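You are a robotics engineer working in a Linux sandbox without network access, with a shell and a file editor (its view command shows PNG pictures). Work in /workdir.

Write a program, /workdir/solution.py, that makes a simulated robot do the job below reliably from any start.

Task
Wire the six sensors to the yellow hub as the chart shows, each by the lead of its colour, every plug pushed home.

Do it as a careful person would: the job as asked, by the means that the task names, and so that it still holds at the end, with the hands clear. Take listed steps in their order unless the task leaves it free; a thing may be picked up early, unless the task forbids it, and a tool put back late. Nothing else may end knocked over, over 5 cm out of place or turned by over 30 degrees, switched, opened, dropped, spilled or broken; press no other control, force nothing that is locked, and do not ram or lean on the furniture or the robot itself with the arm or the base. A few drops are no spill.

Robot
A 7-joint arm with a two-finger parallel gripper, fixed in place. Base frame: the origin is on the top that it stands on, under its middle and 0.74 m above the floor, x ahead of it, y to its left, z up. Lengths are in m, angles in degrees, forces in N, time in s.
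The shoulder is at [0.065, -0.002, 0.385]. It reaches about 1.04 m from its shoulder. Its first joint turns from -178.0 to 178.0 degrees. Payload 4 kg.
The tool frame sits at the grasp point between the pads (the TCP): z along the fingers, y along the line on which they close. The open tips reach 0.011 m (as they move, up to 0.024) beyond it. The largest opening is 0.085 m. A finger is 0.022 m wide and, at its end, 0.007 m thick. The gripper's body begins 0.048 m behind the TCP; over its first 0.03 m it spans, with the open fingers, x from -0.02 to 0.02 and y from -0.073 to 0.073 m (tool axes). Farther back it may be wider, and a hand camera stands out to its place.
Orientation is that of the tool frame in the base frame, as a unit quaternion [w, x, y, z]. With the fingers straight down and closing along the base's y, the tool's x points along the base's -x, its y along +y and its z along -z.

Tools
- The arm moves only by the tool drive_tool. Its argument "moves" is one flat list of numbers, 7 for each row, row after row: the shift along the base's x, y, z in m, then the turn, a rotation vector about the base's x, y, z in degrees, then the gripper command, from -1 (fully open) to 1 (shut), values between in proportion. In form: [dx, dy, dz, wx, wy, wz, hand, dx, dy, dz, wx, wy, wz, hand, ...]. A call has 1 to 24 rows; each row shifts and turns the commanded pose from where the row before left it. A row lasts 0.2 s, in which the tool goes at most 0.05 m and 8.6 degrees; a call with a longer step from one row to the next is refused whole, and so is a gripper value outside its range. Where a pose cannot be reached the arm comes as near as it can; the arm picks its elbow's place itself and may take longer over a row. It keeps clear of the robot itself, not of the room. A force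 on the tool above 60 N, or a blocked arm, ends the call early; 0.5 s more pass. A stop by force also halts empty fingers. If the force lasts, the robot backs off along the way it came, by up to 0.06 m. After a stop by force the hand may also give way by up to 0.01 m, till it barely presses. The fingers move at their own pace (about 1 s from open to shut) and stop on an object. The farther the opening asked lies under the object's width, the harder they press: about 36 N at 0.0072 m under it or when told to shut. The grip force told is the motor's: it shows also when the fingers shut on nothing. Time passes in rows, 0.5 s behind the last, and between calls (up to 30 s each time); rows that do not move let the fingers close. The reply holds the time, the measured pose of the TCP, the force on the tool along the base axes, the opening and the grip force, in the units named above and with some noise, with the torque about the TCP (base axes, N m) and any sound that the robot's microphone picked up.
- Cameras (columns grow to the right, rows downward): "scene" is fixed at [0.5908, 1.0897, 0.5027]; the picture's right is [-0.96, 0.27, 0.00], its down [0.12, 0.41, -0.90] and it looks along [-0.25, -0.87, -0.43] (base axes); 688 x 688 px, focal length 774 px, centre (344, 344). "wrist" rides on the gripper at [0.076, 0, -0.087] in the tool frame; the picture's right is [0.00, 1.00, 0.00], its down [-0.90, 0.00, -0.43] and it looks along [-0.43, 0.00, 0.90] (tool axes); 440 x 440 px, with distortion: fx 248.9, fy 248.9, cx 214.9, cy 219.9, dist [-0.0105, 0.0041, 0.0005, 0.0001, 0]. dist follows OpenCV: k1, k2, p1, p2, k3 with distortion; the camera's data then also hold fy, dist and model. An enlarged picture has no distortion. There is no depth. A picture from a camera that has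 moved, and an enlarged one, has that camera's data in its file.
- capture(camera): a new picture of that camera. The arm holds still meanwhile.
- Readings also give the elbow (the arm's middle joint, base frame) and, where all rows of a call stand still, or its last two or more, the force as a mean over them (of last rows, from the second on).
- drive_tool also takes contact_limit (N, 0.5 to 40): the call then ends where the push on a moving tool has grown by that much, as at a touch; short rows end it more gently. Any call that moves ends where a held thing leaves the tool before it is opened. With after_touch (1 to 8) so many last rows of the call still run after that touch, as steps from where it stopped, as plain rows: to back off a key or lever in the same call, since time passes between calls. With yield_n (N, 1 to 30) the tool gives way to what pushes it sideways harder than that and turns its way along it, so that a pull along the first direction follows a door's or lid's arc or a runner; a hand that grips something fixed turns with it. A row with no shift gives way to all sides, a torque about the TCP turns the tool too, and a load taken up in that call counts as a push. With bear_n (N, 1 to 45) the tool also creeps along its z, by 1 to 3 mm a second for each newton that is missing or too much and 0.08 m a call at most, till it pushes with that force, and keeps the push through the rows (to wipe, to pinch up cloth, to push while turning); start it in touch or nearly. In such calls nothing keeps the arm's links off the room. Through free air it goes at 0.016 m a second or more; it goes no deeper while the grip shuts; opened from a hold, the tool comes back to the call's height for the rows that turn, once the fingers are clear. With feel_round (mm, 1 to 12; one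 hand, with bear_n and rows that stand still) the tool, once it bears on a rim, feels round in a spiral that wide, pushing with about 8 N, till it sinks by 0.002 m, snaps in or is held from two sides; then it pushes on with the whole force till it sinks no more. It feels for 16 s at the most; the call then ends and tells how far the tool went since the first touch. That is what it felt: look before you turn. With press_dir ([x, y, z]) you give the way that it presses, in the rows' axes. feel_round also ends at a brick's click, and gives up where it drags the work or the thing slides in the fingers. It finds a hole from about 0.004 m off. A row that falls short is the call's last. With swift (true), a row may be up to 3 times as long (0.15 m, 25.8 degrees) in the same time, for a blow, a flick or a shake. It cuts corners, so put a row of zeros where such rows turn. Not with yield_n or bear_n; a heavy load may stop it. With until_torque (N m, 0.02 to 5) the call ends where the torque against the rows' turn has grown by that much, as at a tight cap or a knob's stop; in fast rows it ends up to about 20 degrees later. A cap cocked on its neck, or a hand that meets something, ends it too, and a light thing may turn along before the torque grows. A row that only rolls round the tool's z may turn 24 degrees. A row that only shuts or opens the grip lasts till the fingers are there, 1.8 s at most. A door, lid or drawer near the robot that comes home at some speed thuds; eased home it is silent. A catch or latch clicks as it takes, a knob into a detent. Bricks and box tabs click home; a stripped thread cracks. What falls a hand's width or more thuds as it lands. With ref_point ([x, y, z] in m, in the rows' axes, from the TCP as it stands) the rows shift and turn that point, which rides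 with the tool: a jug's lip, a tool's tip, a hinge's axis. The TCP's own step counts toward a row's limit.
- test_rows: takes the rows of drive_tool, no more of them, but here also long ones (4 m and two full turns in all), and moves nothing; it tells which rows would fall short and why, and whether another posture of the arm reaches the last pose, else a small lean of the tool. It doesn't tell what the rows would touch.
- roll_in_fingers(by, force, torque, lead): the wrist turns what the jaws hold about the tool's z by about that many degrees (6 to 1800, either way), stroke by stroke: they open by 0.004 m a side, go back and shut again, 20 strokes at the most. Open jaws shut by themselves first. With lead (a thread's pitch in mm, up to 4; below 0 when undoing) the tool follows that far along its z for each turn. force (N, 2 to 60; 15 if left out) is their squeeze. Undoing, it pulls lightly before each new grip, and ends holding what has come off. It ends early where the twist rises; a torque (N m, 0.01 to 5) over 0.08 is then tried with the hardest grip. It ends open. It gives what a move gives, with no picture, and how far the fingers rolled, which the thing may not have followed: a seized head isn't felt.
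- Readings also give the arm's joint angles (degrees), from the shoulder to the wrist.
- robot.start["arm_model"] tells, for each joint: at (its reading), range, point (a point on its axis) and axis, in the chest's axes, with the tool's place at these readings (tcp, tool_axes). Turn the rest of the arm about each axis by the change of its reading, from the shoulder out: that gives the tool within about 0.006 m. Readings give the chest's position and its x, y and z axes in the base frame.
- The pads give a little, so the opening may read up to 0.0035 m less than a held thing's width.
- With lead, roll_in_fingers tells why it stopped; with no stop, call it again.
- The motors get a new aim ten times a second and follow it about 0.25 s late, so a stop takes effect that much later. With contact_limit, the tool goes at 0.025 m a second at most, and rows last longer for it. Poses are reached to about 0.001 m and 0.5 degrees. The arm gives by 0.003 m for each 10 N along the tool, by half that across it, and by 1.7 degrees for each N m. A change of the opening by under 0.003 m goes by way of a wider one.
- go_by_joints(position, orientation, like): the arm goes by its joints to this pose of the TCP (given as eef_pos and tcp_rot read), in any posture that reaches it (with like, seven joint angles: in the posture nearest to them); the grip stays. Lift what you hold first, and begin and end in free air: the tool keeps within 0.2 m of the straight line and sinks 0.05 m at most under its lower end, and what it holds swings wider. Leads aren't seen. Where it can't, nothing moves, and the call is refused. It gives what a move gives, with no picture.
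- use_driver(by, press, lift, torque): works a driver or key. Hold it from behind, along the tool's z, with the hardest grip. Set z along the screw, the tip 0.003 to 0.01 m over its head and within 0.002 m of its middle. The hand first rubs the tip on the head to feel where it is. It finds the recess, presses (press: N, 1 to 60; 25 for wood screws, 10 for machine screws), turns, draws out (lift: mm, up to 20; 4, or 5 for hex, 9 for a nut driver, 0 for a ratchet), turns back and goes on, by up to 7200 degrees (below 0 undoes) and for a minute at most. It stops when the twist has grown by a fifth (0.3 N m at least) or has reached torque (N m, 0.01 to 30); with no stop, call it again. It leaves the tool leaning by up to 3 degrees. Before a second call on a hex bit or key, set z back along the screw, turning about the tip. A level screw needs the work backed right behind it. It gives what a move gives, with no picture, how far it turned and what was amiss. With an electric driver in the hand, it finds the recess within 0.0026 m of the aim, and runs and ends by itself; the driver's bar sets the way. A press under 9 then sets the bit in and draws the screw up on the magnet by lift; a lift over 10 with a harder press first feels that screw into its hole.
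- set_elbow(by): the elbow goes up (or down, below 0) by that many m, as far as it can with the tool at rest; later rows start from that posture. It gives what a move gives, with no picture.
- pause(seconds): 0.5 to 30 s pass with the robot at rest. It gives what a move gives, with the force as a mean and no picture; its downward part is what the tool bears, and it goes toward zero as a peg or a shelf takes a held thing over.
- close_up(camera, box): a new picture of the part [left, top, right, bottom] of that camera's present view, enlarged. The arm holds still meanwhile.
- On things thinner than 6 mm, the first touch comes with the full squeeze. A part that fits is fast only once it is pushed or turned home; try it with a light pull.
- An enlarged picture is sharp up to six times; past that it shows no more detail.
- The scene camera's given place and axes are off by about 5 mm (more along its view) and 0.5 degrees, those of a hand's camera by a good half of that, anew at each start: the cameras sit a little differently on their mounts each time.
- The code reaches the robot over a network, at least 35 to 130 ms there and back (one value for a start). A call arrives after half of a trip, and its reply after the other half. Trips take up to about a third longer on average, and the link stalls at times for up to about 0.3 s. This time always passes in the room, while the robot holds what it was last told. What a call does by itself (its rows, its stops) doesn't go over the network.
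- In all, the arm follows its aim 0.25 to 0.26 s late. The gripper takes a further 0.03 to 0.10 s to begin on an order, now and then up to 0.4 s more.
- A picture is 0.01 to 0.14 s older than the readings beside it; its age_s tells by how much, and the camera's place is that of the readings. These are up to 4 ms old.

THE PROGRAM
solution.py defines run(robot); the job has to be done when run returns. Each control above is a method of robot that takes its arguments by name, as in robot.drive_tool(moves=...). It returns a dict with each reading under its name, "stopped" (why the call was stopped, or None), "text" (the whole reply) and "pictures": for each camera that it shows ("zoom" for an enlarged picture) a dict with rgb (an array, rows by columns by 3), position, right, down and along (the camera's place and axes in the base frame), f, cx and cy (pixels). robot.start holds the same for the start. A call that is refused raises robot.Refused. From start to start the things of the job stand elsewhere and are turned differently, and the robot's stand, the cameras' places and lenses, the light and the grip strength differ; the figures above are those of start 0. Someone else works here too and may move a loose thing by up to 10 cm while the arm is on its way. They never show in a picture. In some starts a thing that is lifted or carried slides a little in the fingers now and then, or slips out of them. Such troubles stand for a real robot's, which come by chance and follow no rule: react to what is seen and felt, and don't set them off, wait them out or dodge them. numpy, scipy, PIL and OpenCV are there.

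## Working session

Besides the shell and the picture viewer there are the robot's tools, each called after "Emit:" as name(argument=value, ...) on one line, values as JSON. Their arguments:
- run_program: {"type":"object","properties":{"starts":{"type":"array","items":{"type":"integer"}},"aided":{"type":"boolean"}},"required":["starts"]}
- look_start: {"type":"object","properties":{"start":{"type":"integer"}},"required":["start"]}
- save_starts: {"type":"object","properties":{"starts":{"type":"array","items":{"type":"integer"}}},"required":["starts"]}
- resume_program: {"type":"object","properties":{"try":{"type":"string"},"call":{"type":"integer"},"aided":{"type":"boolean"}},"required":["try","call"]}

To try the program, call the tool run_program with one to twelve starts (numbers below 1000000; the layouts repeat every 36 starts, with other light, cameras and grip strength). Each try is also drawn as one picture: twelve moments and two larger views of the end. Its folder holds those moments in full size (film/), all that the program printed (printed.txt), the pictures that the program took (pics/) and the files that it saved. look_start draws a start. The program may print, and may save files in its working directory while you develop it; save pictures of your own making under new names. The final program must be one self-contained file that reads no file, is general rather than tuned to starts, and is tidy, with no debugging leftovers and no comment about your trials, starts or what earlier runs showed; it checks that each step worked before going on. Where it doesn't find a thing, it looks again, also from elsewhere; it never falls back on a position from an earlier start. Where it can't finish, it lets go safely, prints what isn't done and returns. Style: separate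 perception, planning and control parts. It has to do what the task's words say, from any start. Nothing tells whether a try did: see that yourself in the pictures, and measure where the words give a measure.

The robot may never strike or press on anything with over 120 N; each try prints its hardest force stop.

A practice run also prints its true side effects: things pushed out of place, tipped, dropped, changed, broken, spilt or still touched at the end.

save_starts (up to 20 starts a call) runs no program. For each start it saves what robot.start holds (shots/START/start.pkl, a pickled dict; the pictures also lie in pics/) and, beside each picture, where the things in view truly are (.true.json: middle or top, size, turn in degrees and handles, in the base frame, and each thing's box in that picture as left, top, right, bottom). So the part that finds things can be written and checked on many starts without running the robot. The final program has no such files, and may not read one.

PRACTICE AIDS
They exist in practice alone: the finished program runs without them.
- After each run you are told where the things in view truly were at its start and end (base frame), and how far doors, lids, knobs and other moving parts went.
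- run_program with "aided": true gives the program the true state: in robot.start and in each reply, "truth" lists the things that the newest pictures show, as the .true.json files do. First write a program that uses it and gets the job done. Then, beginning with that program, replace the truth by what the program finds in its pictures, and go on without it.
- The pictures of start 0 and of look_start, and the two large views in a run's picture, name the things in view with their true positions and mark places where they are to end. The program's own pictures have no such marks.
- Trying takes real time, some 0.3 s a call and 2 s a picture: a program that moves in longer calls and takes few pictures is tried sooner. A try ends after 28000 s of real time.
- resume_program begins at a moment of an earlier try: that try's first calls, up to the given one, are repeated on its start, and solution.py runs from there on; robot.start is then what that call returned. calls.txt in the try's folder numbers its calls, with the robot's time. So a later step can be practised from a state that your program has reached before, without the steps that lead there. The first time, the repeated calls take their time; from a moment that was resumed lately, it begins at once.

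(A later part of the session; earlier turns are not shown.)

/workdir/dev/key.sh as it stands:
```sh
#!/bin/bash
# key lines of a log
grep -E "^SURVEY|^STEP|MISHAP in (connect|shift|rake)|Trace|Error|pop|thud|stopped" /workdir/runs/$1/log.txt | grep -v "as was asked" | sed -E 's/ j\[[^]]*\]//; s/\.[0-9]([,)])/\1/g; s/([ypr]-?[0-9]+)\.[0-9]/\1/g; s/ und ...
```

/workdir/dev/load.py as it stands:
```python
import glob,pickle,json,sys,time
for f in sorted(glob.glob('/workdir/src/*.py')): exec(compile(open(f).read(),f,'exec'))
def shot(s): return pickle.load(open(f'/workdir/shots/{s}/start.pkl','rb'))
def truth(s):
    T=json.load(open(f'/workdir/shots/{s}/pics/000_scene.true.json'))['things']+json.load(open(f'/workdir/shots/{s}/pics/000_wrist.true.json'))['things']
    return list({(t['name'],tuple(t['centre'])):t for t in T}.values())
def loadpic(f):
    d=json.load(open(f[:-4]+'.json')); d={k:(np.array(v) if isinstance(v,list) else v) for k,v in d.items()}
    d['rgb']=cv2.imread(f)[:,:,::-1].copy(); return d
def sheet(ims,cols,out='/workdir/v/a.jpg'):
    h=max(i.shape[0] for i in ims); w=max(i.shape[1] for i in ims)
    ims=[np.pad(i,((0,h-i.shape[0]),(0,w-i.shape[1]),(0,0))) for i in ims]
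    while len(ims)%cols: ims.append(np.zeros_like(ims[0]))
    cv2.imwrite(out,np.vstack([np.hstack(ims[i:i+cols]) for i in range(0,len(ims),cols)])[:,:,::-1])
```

```bash
cd /workdir && for s in 0 18 34 1 12; do echo "== $s"; grep -E "INSPECT" runs/011_start$s/log.txt | awk '{printf "%s:%s ",$2,$3} END{print ""}'; grep -E "^SURVEY" runs/011_start$s/log.txt | tail -1; grep -cE "AGAIN" runs/011_start$s/log.txt; grep -E "SHAKE|PUTBACK|pop|thud" runs/011_start$s/log.txt | cut -c1-200; done; cat dev/sv.py dev/resurvey.py
```

```text
== 0
D:-1.4 E:-0.7 F:-1.2 D:-1.5 E:-0.7 F:-1.5 4:-1.1 5:-0.6 6:-0.9 4:-1.1 5:-0.5 6:-0.9 1:-1.1 2:-0.9 3:0.3 1:-1.4 2:-1.2 3:0.1 A:-1.0 B:-0.8 C:0.3 A:-0.9 B:-1.1 C:0.4 
SURVEY 36 call 1248 undone 0 A:-0.2 3:1.5 B:-0.6 1:-0.9 C:0.9 5:0.6 D:-0.0 2:-0.3 E:-0.7 6:-0.8 F:-0.4 4:0.4
0
  SHAKE
== 18
D:-1.4 E:-1.4 F:-1.5 D:-1.4 E:-1.2 F:-1.5 4:-1.2 5:-1.2 6:-1.3 4:-1.4 5:-1.3 6:-1.3 1:-1.3 2:-1.2 3:-1.4 1:-1.2 2:-1.3 3:-1.3 A:-1.2 B:-1.2 C:-1.1 A:-0.9 B:-1.1 C:-0.7 
SURVEY 22 call 762 undone 0 A:0.1 3:0.6 B:-0.3 1:-0.6 C:-0.2 5:-0.2 D:-0.0 2:-0.2 E:-1.3 6:-1.0 F:-0.4 4:0.2
0
== 34
D:-1.7 E:-1.3 F:-1.5 D:-2.0 E:-1.5 F:-1.6 4:-0.9 5:-1.2 6:-1.2 4:-0.8 5:-1.1 6:-1.1 1:-1.0 2:-1.1 3:-0.9 1:-1.0 2:-0.9 3:-0.5 A:-0.1 B:-0.4 C:-0.4 A:-0.8 B:-0.6 C:-0.7 
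SURVEY 18 call 684 undone 0 A:0.5 3:1.0 B:-0.2 1:-0.3 C:0.0 5:0.1 D:0.2 2:0.2 E:-0.7 6:-0.5 F:0.2 4:0.7
0
== 1
D:-2.7 E:-3.4 F:-2.6 D:-3.3 E:-3.3 F:-2.7 4:-1.5 5:-1.8 6:-2.1 4:-1.2 5:-1.8 6:-2.2 1:-0.7 2:-1.0 3:-1.1 1:-0.9 2:-1.0 3:-0.9 A:1.0 B:0.6 C:0.5 A:-0.9 B:0.4 C:0.3 
SURVEY 20 call 751 undone 0 A:0.1 3:-0.2 B:-0.9 1:-1.3 C:-0.8 5:-1.2 D:-1.6 2:-0.9 E:-2.7 6:-2.0 F:-1.0 4:-0.8
0
  PUTBACK
== 12
D:-1.0 E:-1.0 F:-0.9 D:-1.0 E:-0.9 F:-0.8 4:-1.2 5:-1.4 6:-1.3 4:-1.0 5:-1.1 6:-1.3 1:-1.2 2:-1.4 3:-1.3 1:-1.2 2:-1.2 3:-1.2 A:-1.3 B:-1.4 C:-1.3 A:-1.7 B:-1.3 C:-1.4 
SURVEY 20 call 707 undone 0 A:0.2 3:0.8 B:-0.7 1:-0.8 C:-0.6 5:-0.4 D:-0.2 2:-0.3 E:-1.3 6:-1.1 F:-0.2 4:-0.1
0
# sv.py run [k ...] : plot surveys
exec(open('/workdir/dev/load.py').read()); exec(open('/workdir/dev/plot.py').read())
def load_survey(run,k):
    d=pickle.load(open(f'/workdir/runs/{run}/survey{k:02d}.pkl','rb'))
    leads=[Lead(**dict(L,ends=[Plug(**p) for p in L['ends']])) for L in d['leads']]
    return Bench(Rail(**d['rail']),d['wiring'],leads),d
if __name__=='__main__' and len(sys.argv)>1:
    ims=[]; run=None
    for a in sys.argv[1:]:
        if '_' in a: run=a; continue
        for k in (range(int(a.split('-')[0]),int(a.split('-')[1])+1) if '-' in a else [int(a)]):
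            try: b,d=load_survey(run,k)
            except FileNotFoundError: continue
            ims.append(plot_leads(b.leads,b.rail,f'{run} #{k} call {d["call"]}'))
    if len(ims)>4: ims=[cv2.resize(i,None,fx=.66,fy=.66,interpolation=cv2.INTER_AREA) for i in ims]
    sheet(ims,3 if len(ims)>4 else 2 if len(ims)>1 else 1)
import sys; args=sys.argv[1:]; sys.argv=sys.argv[:1]
exec(open('/workdir/dev/hold.py').read())
def stations_of(run,k):
    b,d=load_survey(run,k); F=pic_files(run); per=d.get('per',2); calls=[c for c in sorted(F) if c<=d['call']][-4*per:]
    S=[Sight(View(loadpic(F[c]),d['err']),d['gains']) for c in calls]
    return b,[S[i:i+per] for i in range(0,len(S),per)]
def label_image(s):
    pal=np.array([RGB[c] for c in COLOURS]+[(255,255,255)],np.uint8); im=pal[s.labels]; im[cv2.resize(np.uint8(s.hidden),im.shape[:2])>0]=128
    return cv2.resize(im,(440,440),interpolation=cv2.INTER_AREA)
if __name__=='__main__':
    b,st=stations_of(args[0],int(args[1])); i=int(args[2])
    sheet([s[i].view.rgb for s in st]+[label_image(s[i]) for s in st],4,'/workdir/v/h.jpg')
```

View /workdir/runs/011_start0/film.png

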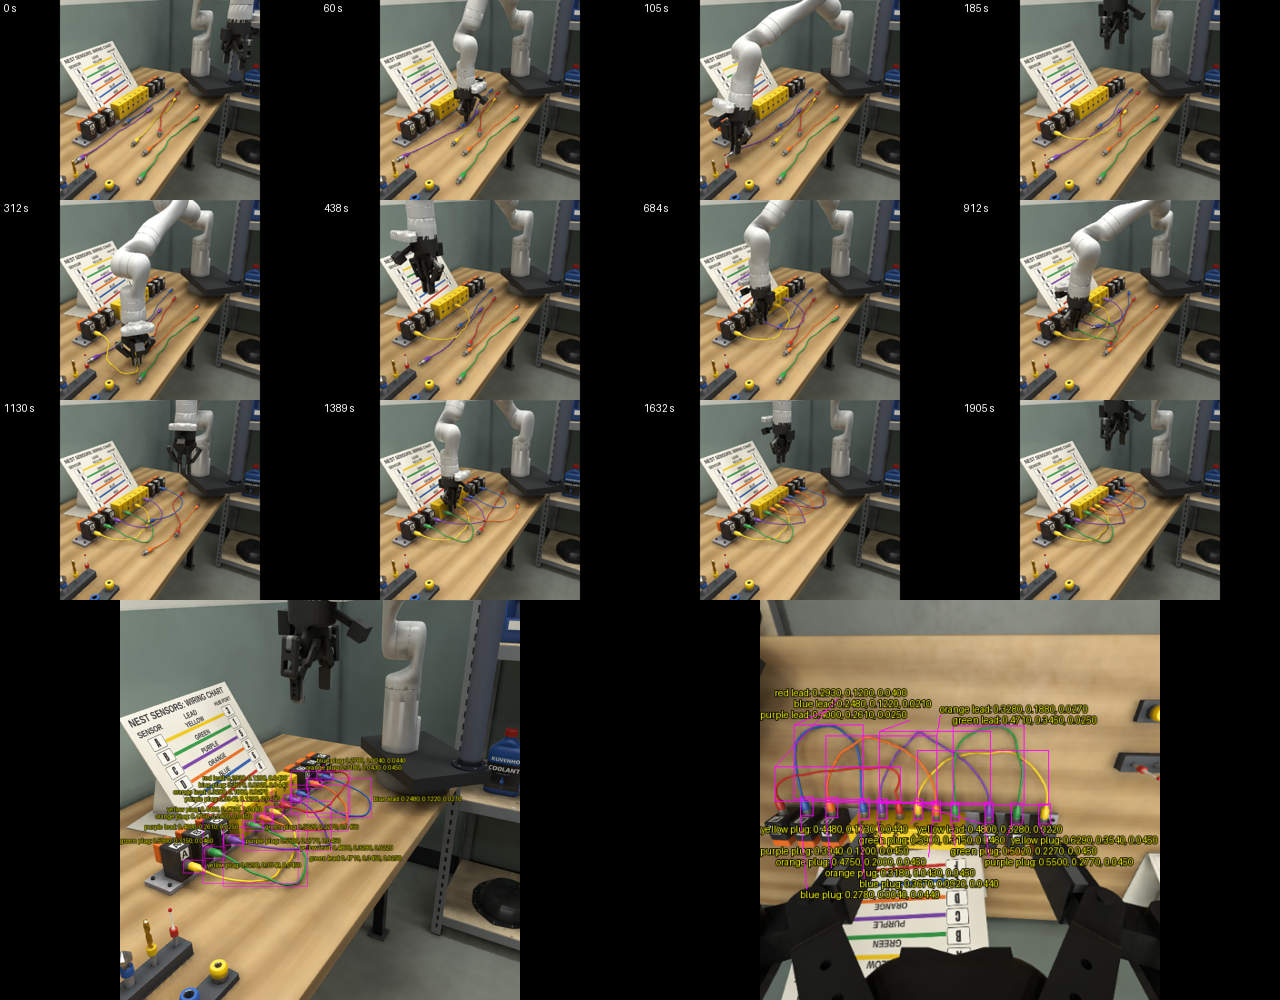

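```bash
cd /workdir
python dev/resurvey.py 011_start3 8 0 && python dev/sv.py 011_start3 5-8; cat dev/load.py dev/plot.py | head -60; cat dev/t_plan.py
```

```text
import glob,pickle,json,sys,time
for f in sorted(glob.glob('/workdir/src/*.py')): exec(compile(open(f).read(),f,'exec'))
def shot(s): return pickle.load(open(f'/workdir/shots/{s}/start.pkl','rb'))
def truth(s):
    T=json.load(open(f'/workdir/shots/{s}/pics/000_scene.true.json'))['things']+json.load(open(f'/workdir/shots/{s}/pics/000_wrist.true.json'))['things']
    return list({(t['name'],tuple(t['centre'])):t for t in T}.values())
def loadpic(f):
    d=json.load(open(f[:-4]+'.json')); d={k:(np.array(v) if isinstance(v,list) else v) for k,v in d.items()}
    d['rgb']=cv2.imread(f)[:,:,::-1].copy(); return d
def sheet(ims,cols,out='/workdir/v/a.jpg'):
    h=max(i.shape[0] for i in ims); w=max(i.shape[1] for i in ims)
    ims=[np.pad(i,((0,h-i.shape[0]),(0,w-i.shape[1]),(0,0))) for i in ims]
    while len(ims)%cols: ims.append(np.zeros_like(ims[0]))
    cv2.imwrite(out,np.vstack([np.hstack(ims[i:i+cols]) for i in range(0,len(ims),cols)])[:,:,::-1])
RGB={'yellow':(220,190,0),'green':(0,170,0),'purple':(160,40,220),'orange':(255,130,0),'blue':(30,80,255),'red':(255,0,0)}
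def plot_leads(leads,rail,text=''):
    im=np.full((430,990,3),255,np.uint8)
    px=lambda P:[(int(x[0]*1000+500),int(375-x[1]*1000)) for x in rail.to_rail(np.array(P).reshape(-1,3))]
    cv2.rectangle(im,(195,375),(805,425),(200,200,200),-1)
    for k,u in SOCKET_U.items(): cv2.putText(im,k,(int(u*1000+495),392),0,0.45,(0,0,0))
    cv2.polylines(im,[np.array(px(box_corners(STAND_BOX)[[0,2,6,4]]))],True,(120,120,120))
    for L in leads:
        for q,P in zip(px(L.cable),L.cable): cv2.circle(im,q,1 if P[2]<0.012 else 2,RGB[L.colour],-1)
        if len(L.path)>1: cv2.polylines(im,[np.array(px(L.path))],False,(60,60,60))
        for p,s in zip(L.ends,L.sockets):
            a,b,c=px([p.tip,p.back(0.023),p.back(0.048)])
            cv2.line(im,b,c,RGB[L.colour],13 if p.seen else 5); cv2.line(im,a,b,(90,90,90),6)
            cv2.putText(im,f'{p.misfit*1000:.1f} z{p.middle[2]*1000:.0f} t{np.degrees(p.way[2]):.0f}' if not s else f'{(rail.to_rail(p.tip)[1]+HOME_DEPTH)*1000:.1f}',(c[0]-15,c[1]-11),0,0.38,(0,0,0))
    cv2.putText(im,text,(5,14),0,0.45,(0,0,0)); cv2.rectangle(im,(0,0),(989,429),(0,0,0))
    return im
def say(x,rail):
    g=x.grip; mm=lambda p:tuple(int(round(a*1000)) for a in rail.to_rail(p))
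    return f"{x.kind} {x.plug.colour} plug{mm(x.plug.middle)[:2]} spot{mm(g.spot)} y{wrapped(g.pose.yaw-rail.yaw):.0f} p{g.pose.pitch:.0f} r{g.pose.roll:.0f} z{g.pose.position[2]*1000:.1f} o{g.opening*1000:.0f} -> {x.socket or mm(x.goal.position)[:2]} y{wrapped(x.goal.yaw-rail.yaw):.0f} r{x.goal.roll:.0f} cost {x.cost:.1f}"
import sys; args=sys.argv[1:]; sys.argv=sys.argv[:1]
exec(open('/workdir/dev/sv.py').read())
for a in args:
    run,ks=a.split(':')
    for k in ks.split(','):
        b,d=load_survey(run,int(k)); t=time.time(); S=plan_steps(b,set(),[]); seen=set(); print(run,k,f'{time.time()-t:.1f}s')
        for x in S:
            key=(x.kind,x.plug.colour,tuple(x.plug.tip))
            if key not in seen and len(seen)<3: seen.add(key); print('   ',say(x,b.rail))
```

View /workdir/v/h.jpg

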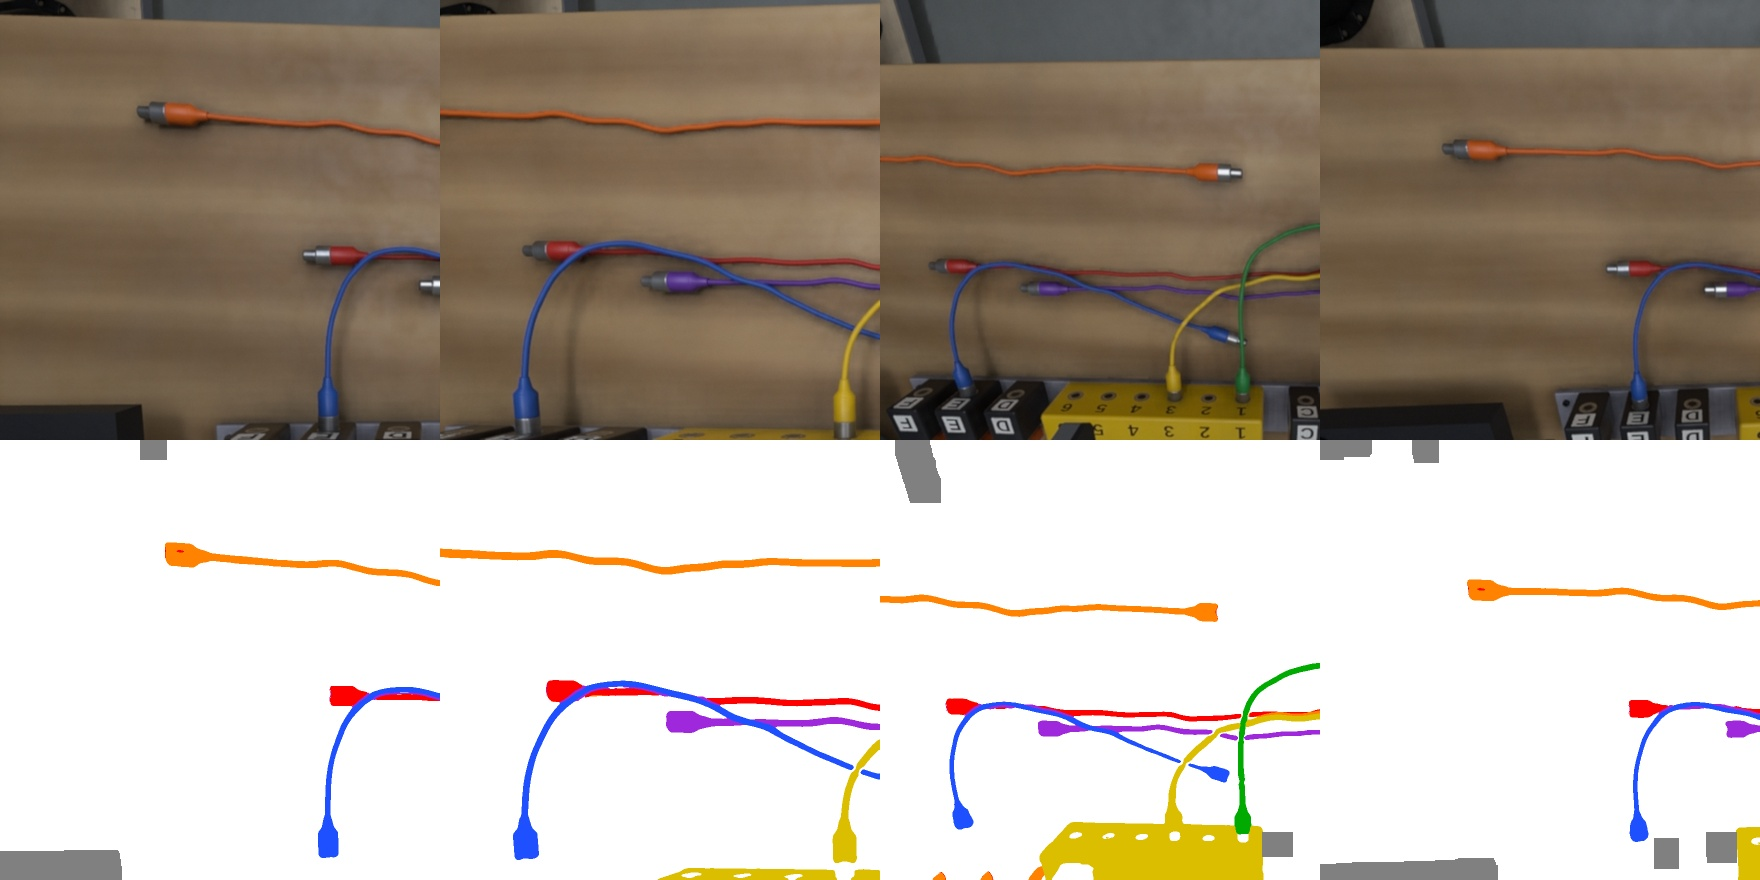

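View /workdir/v/a.jpg

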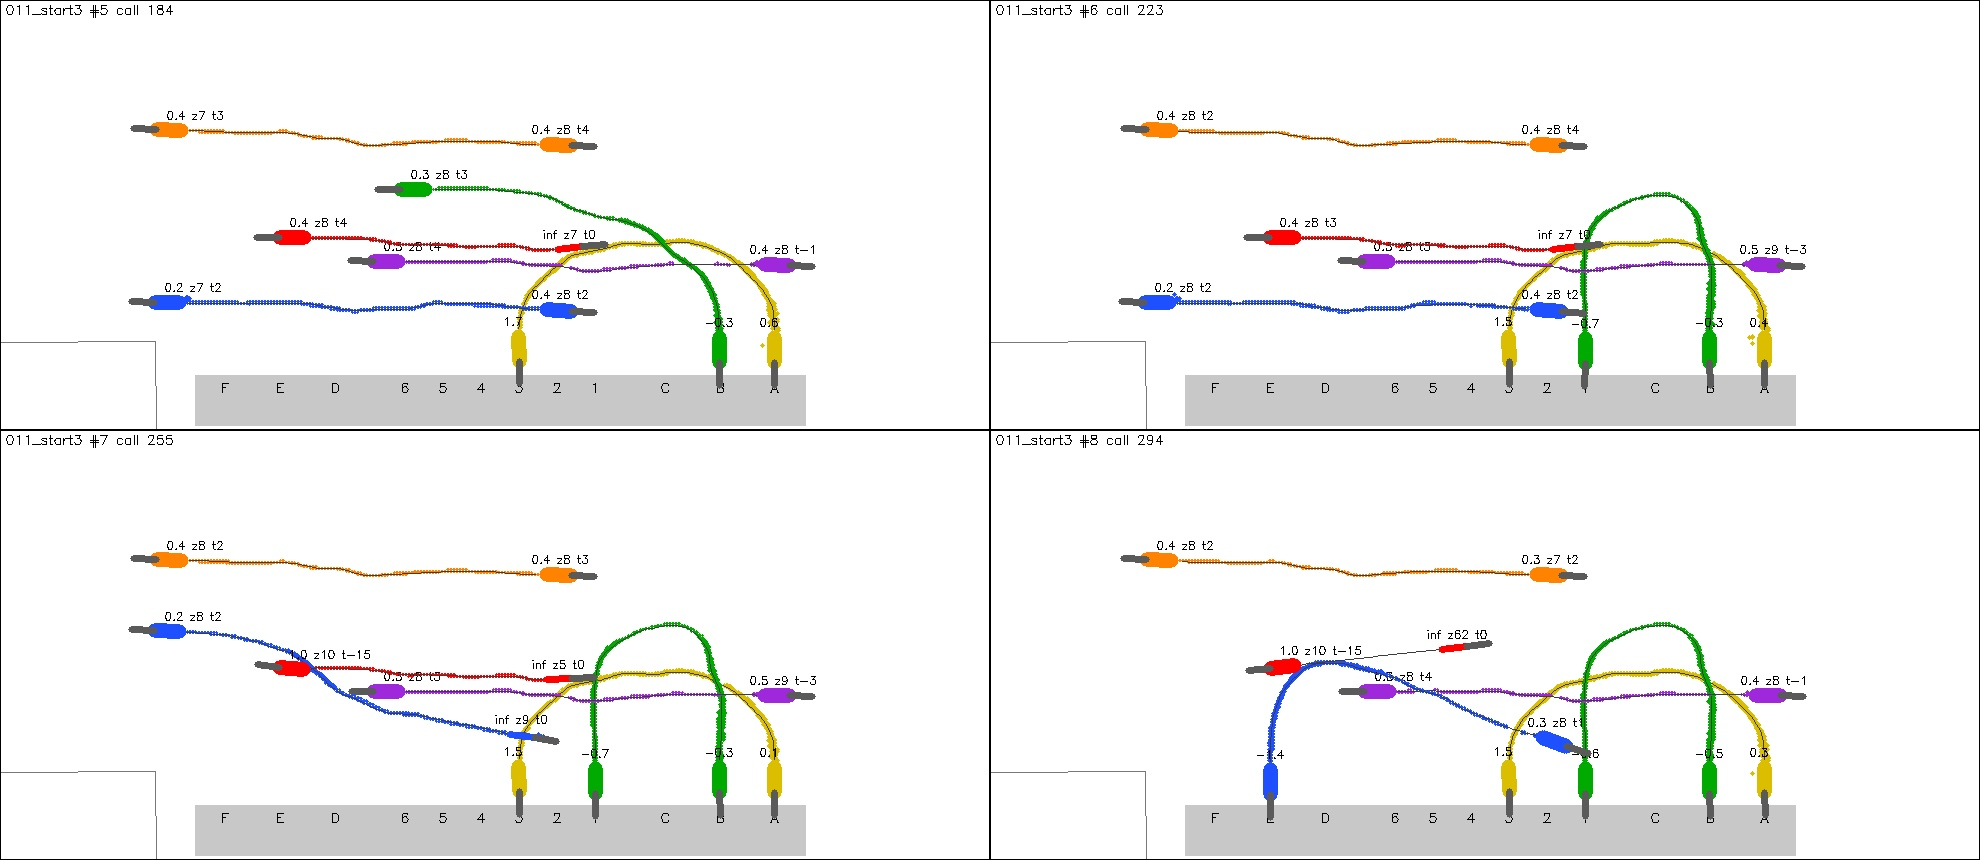

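```bash
cd /workdir && python dev/sv.py 011_start0 4-7 10-15 18-19 && cp v/a.jpg v/b.jpg && python dev/sv.py 011_start0 20-25 30-35 && echo ok
```

```text
ok
```

View /workdir/v/b.jpg

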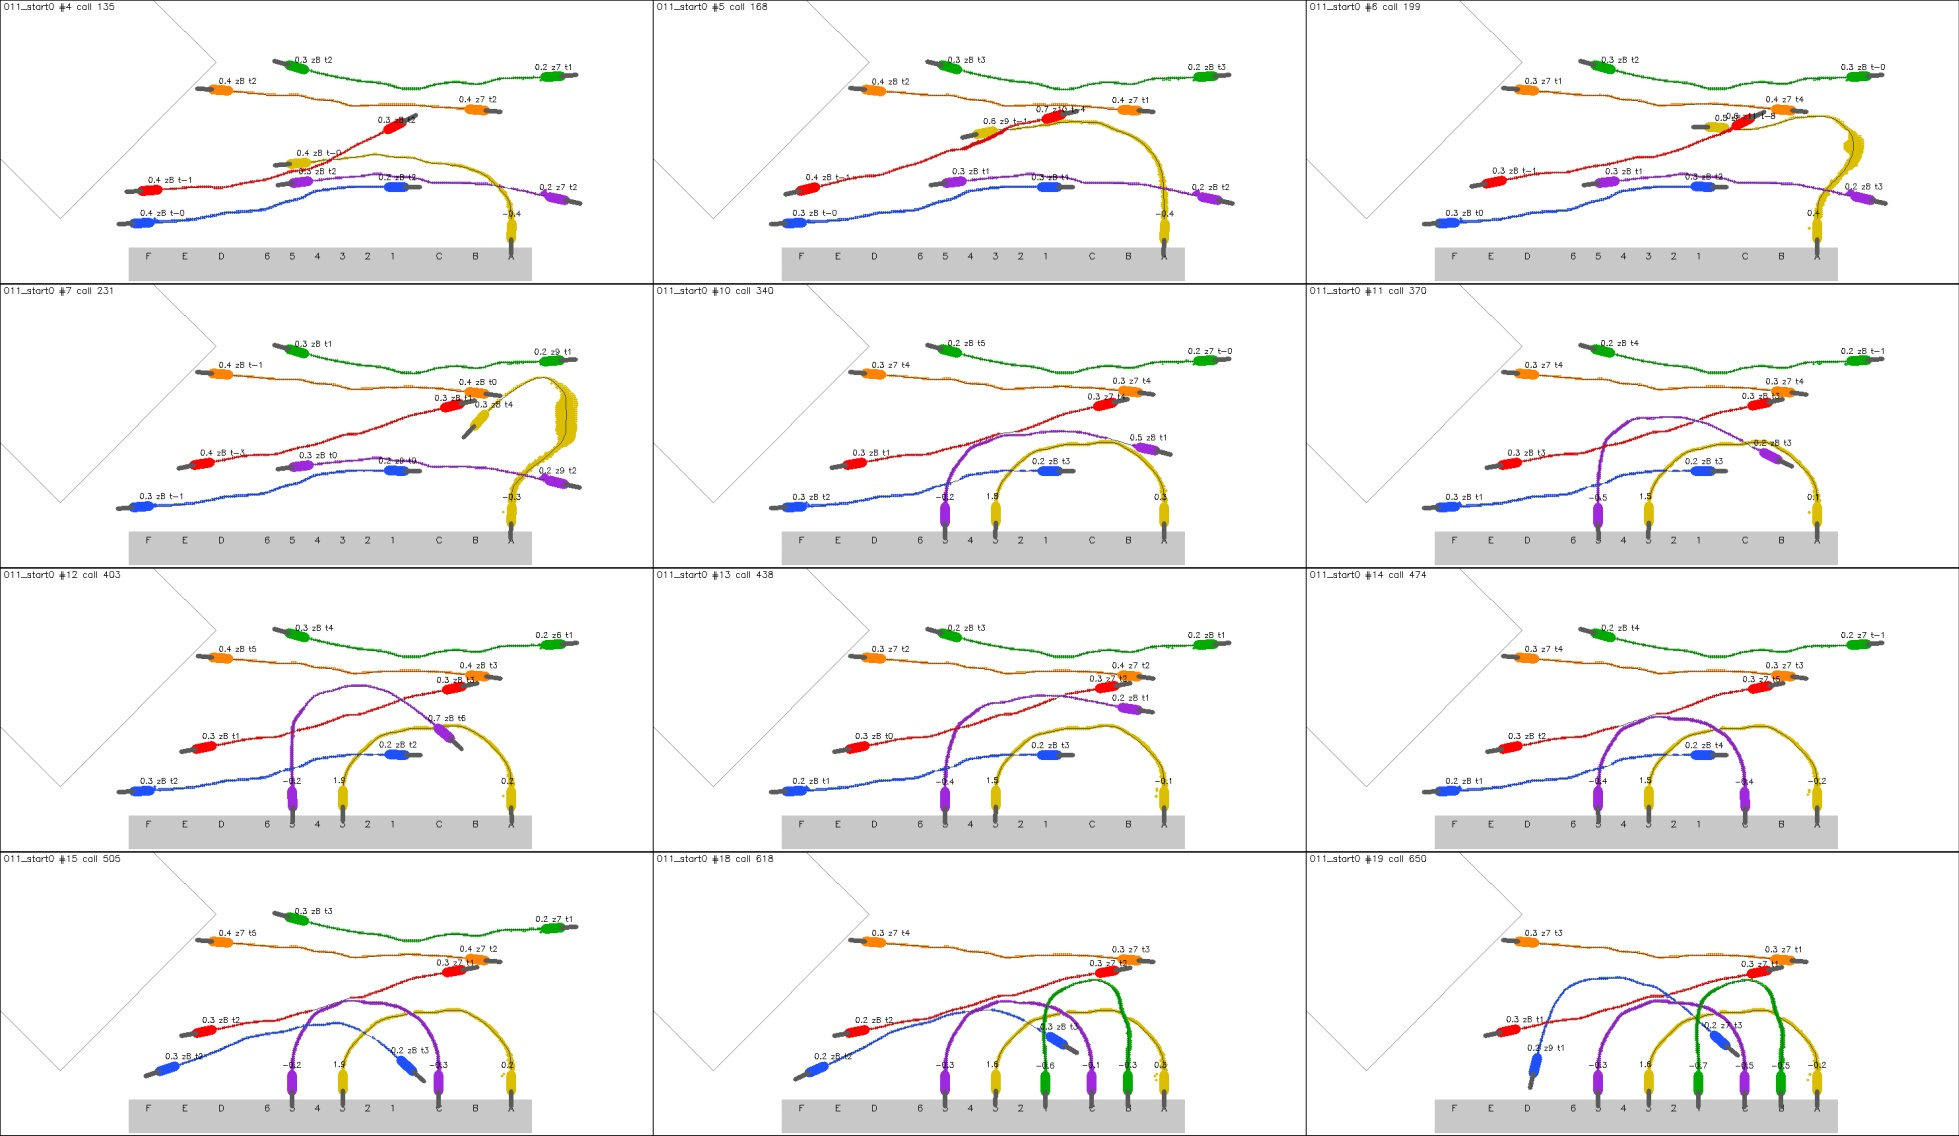

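View /workdir/v/a.jpg

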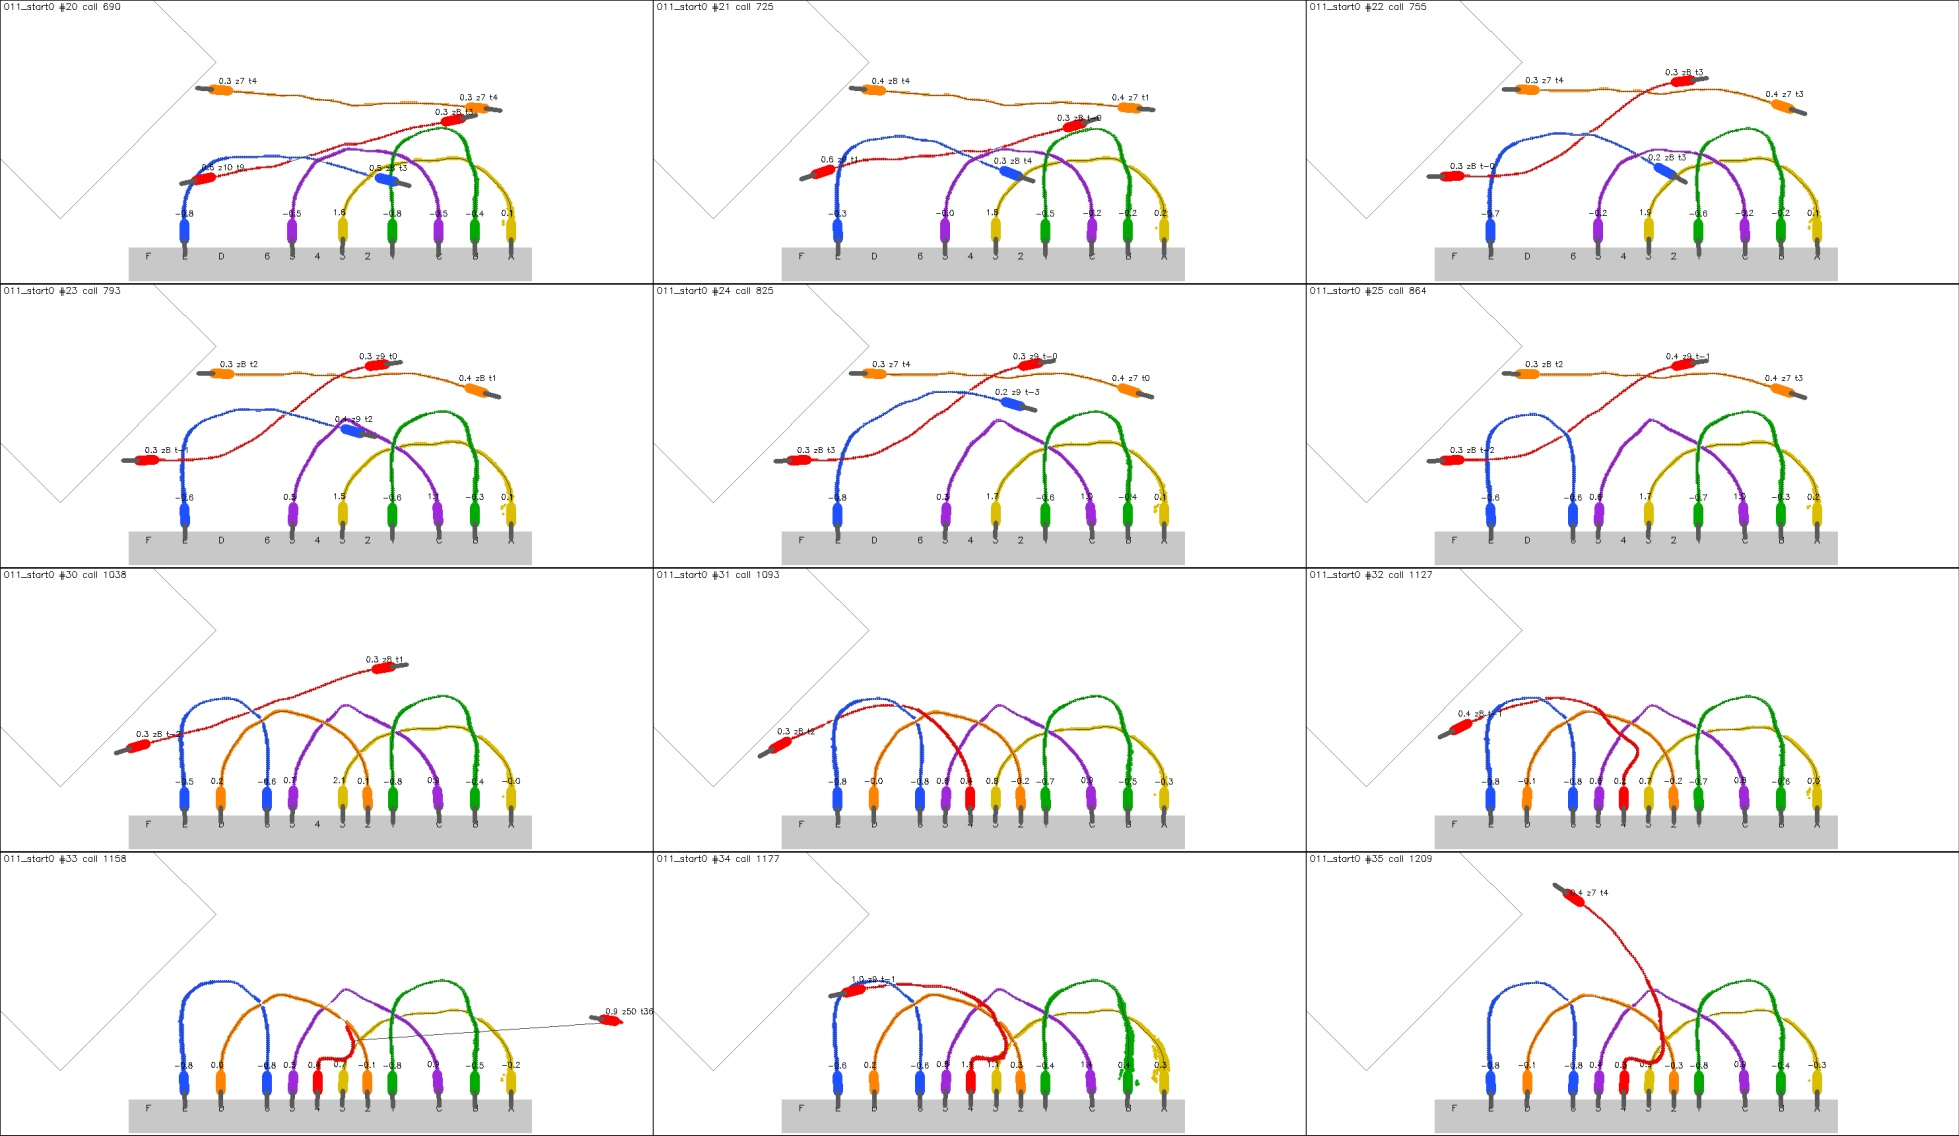

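```bash
cd /workdir && python dev/resurvey.py 011_start0 33 0 && cp v/h.jpg v/b.jpg && python dev/resurvey.py 011_start0 33 2 && echo ok; for s in 18 34 1 12; do echo "== $s"; dev/key.sh 011_start$s | sed -E 's/ grip / g/; s/ rad[0-9.]+ o[0-9]+//' | cut -c1-130; done
```

```text
ok
== 18
S1 c33 u12 shift blue plug(27,54,8) g(26,60,27) y-174 p0 r18 ->  (26,160,29) y-174 p0 r18 cost 7.7
S2 c65 u12 connect blue plug(29,153,7) g(29,153,24) y-170 p0 r0 -> 6 (-95,24,62) y90 p0 r0 cost 6.5
S3 c100 u11 rake blue plug(-356,10,8) g(-313,23,29) y90 p0 r0 ->  (-313,113,29) y90 p0 r0 cost 1.1
S4 c128 u11 connect blue plug(-355,93,7) g(-355,93,24) y35 p0 r0 -> E (-220,24,62) y90 p0 r0 cost -3.0
S5 c164 u10 connect purple plug(-27,35,7) g(-26,41,27) y-3 p0 r-18 -> 5 (-57,24,66) y90 p-0 r0 cost 10.4
S6 c208 u9 shift purple plug(250,35,8) g(211,52,26) y158 p8 r6 ->  (160,137,26) y-171 p8 r6 cost 0.7
  MISHAP in shift something is under the fingers
S7 c236 u9 rake purple plug(251,34,8) g(213,33,33) y90 p0 r0 ->  (213,103,33) y90 p0 r0 cost 2.3
S8 c265 u9 connect purple plug(255,109,9) g(254,109,26) y170 p8 r0 -> C (165,25,61) y90 p9 r0 cost -2.8
S9 c299 u8 shift red plug(177,133,8) g(177,133,24) y-166 p0 r0 ->  (212,113,26) y-166 p0 r0 cost 4.4
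S10 c333 u8 shift red plug(-175,103,7) g(-175,103,24) y-0 p0 r0 ->  (-141,83,26) y-0 p0 r0 cost 5.7
S11 c365 u8 connect red plug(-143,85,7) g(-143,85,24) y-1 p0 r0 -> F (-275,24,62) y90 p0 r0 cost 3.4
S12 c403 u7 shift red plug(35,130,8) g(-43,145,24) y171 p0 r0 ->  (-63,110,26) y171 p0 r0 cost 1.7
S13 c433 u7 connect red plug(18,107,7) g(18,107,24) y161 p0 r0 -> 4 (-19,24,62) y90 p0 r0 cost -1.0
S14 c469 u6 connect yellow plug(-39,183,7) g(-39,183,24) y0 p0 r0 -> 3 (19,24,62) y90 p0 r0 cost 3.8
S15 c508 u5 shift yellow plug(324,189,7) g(275,188,26) y-176 p24 r0 ->  (162,123,28) y-176 p24 r0 cost 1.9
S16 c540 u5 connect yellow plug(206,99,7) g(206,99,24) y125 p0 r0 -> A (272,24,61) y90 p0 r-8 cost -2.9
S17 c579 u4 connect orange plug(24,220,7) g(24,220,24) y-170 p0 r0 -> 2 (57,24,62) y90 p0 r0 cost 3.0
S18 c620 u3 connect orange plug(-248,173,7) g(-248,173,24) y6 p0 r0 -> D (-165,24,62) y90 p0 r0 cost -2.0
S19 c656 u2 connect green plug(-126,275,7) g(-126,275,24) y2 p0 r0 -> 1 (95,24,62) y90 p0 r0 cost 7.5
S20 c693 u1 shift green plug(304,299,7) g(224,283,26) y-159 p24 r0 ->  (111,224,28) y170 p24 r0 cost 2.8
S21 c725 u1 connect green plug(206,240,7) g(204,236,27) y153 p0 r-13 -> B (220,24,65) y90 p0 r0 cost -1.8
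S22 c762 u0 
== 34
S1 c33 u12 connect purple plug(193,76,7) g(193,76,24) y3 p0 r0 -> C (165,24,62) y-90 p-0 r0 cost 17.0
S2 c73 u11 connect purple plug(-149,59,7) g(-150,61,26) y19 p0 r-7 -> 5 (-57,24,63) y90 p-0 r0 cost -1.6
S3 c112 u10 rake blue plug(-290,24,8) g(-247,23,28) y90 p0 r10 ->  (-247,120,28) y90 p0 r10 cost 4.8
S4 c141 u10 shift blue plug(-292,120,7) g(-254,117,24) y-2 p0 r0 ->  (-254,217,24) y-2 p0 r0 cost 5.1
S5 c177 u10 connect green plug(-48,274,7) g(-48,274,24) y-1 p0 r0 -> 1 (95,24,62) y90 p0 r0 cost 5.7
S6 c219 u9 shift green plug(359,262,8) g(271,239,27) y30 p-16 r-6 ->  (163,168,29) y90 p-16 r-6 cost 3.2
S7 c250 u9 connect green plug(234,260,7) g(233,259,26) y49 p-15 r0 -> B (220,26,64) y-90 p-15 r0 cost -1.5
S8 c293 u8 connect blue plug(-293,221,7) g(-293,221,24) y-4 p0 r0 -> E (-218,24,62) y90 p0 r4 cost 4.3
S9 c336 u7 rake blue plug(33,19,7) g(0,24,32) y90 p0 r0 ->  (0,88,32) y90 p0 r0 cost 1.2
S10 c365 u7 connect blue plug(40,80,7) g(39,80,25) y136 p8 r0 -> 6 (-95,25,63) y90 p8 r0 cost -1.6
S11 c408 u6 connect red plug(-298,151,7) g(-298,151,24) y40 p0 r0 -> F (-271,24,61) y90 p0 r12 cost 3.8
S12 c447 u5 shift red plug(27,127,8) g(-59,159,24) y167 p0 r0 ->  (-79,124,26) y167 p0 r0 cost 1.2
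S13 c482 u5 connect red plug(15,120,7) g(13,114,27) y161 p0 r-18 -> 4 (-19,24,66) y90 p-0 r0 cost -0.8
S14 c522 u4 connect yellow plug(-83,180,7) g(-83,180,24) y1 p0 r0 -> 3 (19,24,62) y90 p0 r0 cost 3.7
S15 c564 u3 connect yellow plug(310,179,7) g(306,179,26) y171 p21 r0 -> A (271,27,64) y90 p21 r-12 cost 0.1
S16 c603 u2 connect orange plug(81,227,7) g(81,227,24) y174 p0 r0 -> 2 (57,24,62) y90 p0 r0 cost 3.6
S17 c643 u1 connect orange plug(-225,250,7) g(-225,250,24) y-16 p0 r0 -> D (-165,24,62) y90 p0 r0 cost -3.0
S18 c684 u0 
== 1
S1 c33 u12 connect purple plug(195,103,7) g(195,103,24) y6 p0 r0 -> C (165,24,62) y-90 p-0 r0 cost 13.0
S2 c102 u11 connect purple plug(-149,50,7) g(-151,54,27) y22 p0 r-13 -> 5 (-57,24,65) y90 p0 r0 cost -1.8
  MISHAP in connect something is under the fingers
S3 c127 u11 connect purple plug(-150,53,10) g(-151,55,26) y21 p0 r-7 -> 5 (-56,24,62) y90 p1 r0 cost 0.1
  MISHAP in connect there is no room to gthe plug
S4 c150 u11 connect purple plug(-150,53,10) g(-150,55,27) y21 p0 r-7 -> 5 (-56,24,62) y90 p1 r0 cost 2.9
S5 c190 u10 connect blue plug(-222,80,7) g(-222,80,24) y0 p0 r0 -> E (-218,24,62) y90 p0 r4 cost 4.6
S6 c229 u9 connect blue plug(82,72,7) g(82,72,24) y156 p0 r0 -> 6 (-95,24,62) y90 p0 r0 cost -2.0
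S7 c272 u8 connect orange plug(125,225,7) g(125,225,24) y-172 p0 r0 -> 2 (57,24,62) y90 p0 r0 cost 3.4
S8 c314 u7 connect orange plug(-258,179,7) g(-258,179,24) y-1 p0 r0 -> D (-165,24,62) y90 p0 r0 cost -3.0
S9 c353 u6 connect yellow plug(207,150,7) g(207,150,24) y175 p0 r0 -> A (272,24,61) y90 p0 r-8 cost 5.3
S10 c396 u5 shift yellow plug(-33,165,7) g(6,168,24) y4 p0 r0 ->  (34,197,26) y4 p0 r0 cost 0.6
S11 c431 u5 connect yellow plug(-4,193,7) g(-4,193,24) y4 p0 r0 -> 3 (19,24,62) y90 p0 r0 cost -3.0
S12 c472 u4 connect green plug(221,240,7) g(220,240,25) y174 p8 r0 -> B (220,25,63) y90 p8 r0 cost 4.2
S13 c513 u3 connect green plug(-61,257,7) g(-61,257,24) y-20 p0 r0 -> 1 (95,24,62) y90 p0 r0 cost -3.0
S14 c552 u2 connect red plug(-285,122,10) g(-284,122,27) y1 p8 r0 -> F (-271,24,61) y90 p5 r12 cost 5.5
S15 c585 u1 shift red plug(-114,151,4) g(-211,131,33) y30 p0 r-6 ->  (-254,105,28) y30 p0 r-6 cost 6.1
S16 c620 u1 shift red plug(-113,154,3) g(-177,159,24) y-178 p0 r0 ->  (-128,209,26) y-178 p0 r0 cost 3.0
S17 c654 u1 shift red plug(-1,138,2) g(-65,167,24) y-11 p0 r0 ->  (-104,177,26) y48 p0 r0 cost 4.1
S18 c685 u1 shift red plug(419,121,50) g(-39,221,24) y3 p0 r0 ->  (-158,214,24) y3 p0 r0 cost 7.0
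  MISHAP in shift the fingers do not hold what they should
S19 c715 u1 connect red plug(-19,224,7) g(-19,224,24) y-175 p0 r0 -> 4 (-19,24,62) y90 p0 r0 cost -3.0
S20 c751 u0 
== 12
S1 c33 u12 connect blue plug(-220,80,7) g(-219,80,25) y-1 p8 r0 -> E (-217,25,63) y90 p8 r8 cost 5.8
S2 c69 u11 connect blue plug(99,73,7) g(99,73,29) y163 p0 r0 -> 6 (-95,24,66) y90 p0 r0 cost -1.0
S3 c111 u10 shift purple plug(-72,104,8) g(-32,100,24) y-3 p0 r0 ->  (2,120,24) y56 p0 r0 cost 6.4
S4 c142 u10 connect purple plug(-34,85,7) g(-34,85,24) y40 p0 r0 -> 5 (-57,24,62) y90 p0 r0 cost 3.0
S5 c183 u9 connect purple plug(250,95,7) g(250,95,24) y160 p0 r0 -> C (165,24,62) y90 p0 r0 cost -3.0
S6 c224 u8 shift red plug(-244,146,8) g(-243,146,25) y1 p8 r0 ->  (-243,216,27) y1 p8 r0 cost 5.2
S7 c254 u8 connect red plug(-245,214,7) g(-245,214,24) y-9 p0 r0 -> F (-270,24,61) y90 p0 r16 cost 3.5
S8 c290 u7 shift red plug(32,170,7) g(-68,173,24) y-175 p0 r0 ->  (-68,133,26) y154 p0 r0 cost 1.6
S9 c322 u7 shift red plug(26,158,8) g(-51,167,24) y180 p0 r0 ->  (-51,127,26) y150 p0 r0 cost 4.1
S10 c354 u7 connect red plug(23,108,11) g(23,108,28) y165 p0 r0 -> 4 (-19,26,61) y90 p6 r0 cost -3.0
S11 c391 u6 connect yellow plug(-94,195,7) g(-94,195,24) y0 p0 r0 -> 3 (19,24,62) y90 p0 r0 cost 4.1
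S12 c427 u5 connect yellow plug(298,179,7) g(296,179,26) y0 p-15 r0 -> A (272,26,63) y-90 p-15 r8 cost -1.4
S13 c468 u4 connect orange plug(-199,280,7) g(-199,280,24) y-9 p0 r0 -> D (-165,24,62) y90 p0 r0 cost 4.2
S14 c506 u3 shift orange plug(139,188,8) g(-18,173,30) y29 p0 r0 ->  (-62,149,29) y29 p0 r0 cost 3.4
S15 c538 u3 shift orange plug(96,165,8) g(-92,180,30) y14 p0 r0 ->  (-169,160,29) y14 p0 r0 cost 4.6
S16 c568 u3 shift orange plug(22,172,8) g(-65,213,24) y164 p0 r0 ->  (-85,248,26) y-165 p0 r0 cost 3.6
S17 c600 u3 connect green plug(262,216,7) g(262,216,25) y172 p8 r0 -> B (220,25,63) y90 p8 r0 cost 3.7
S18 c636 u2 connect green plug(-81,204,7) g(-81,204,24) y-4 p0 r0 -> 1 (95,24,62) y90 p0 r0 cost -3.0
S19 c670 u1 connect orange plug(9,233,7) g(9,233,24) y162 p0 r0 -> 2 (57,24,62) y90 p0 r0 cost -3.0
S20 c707 u0 
```

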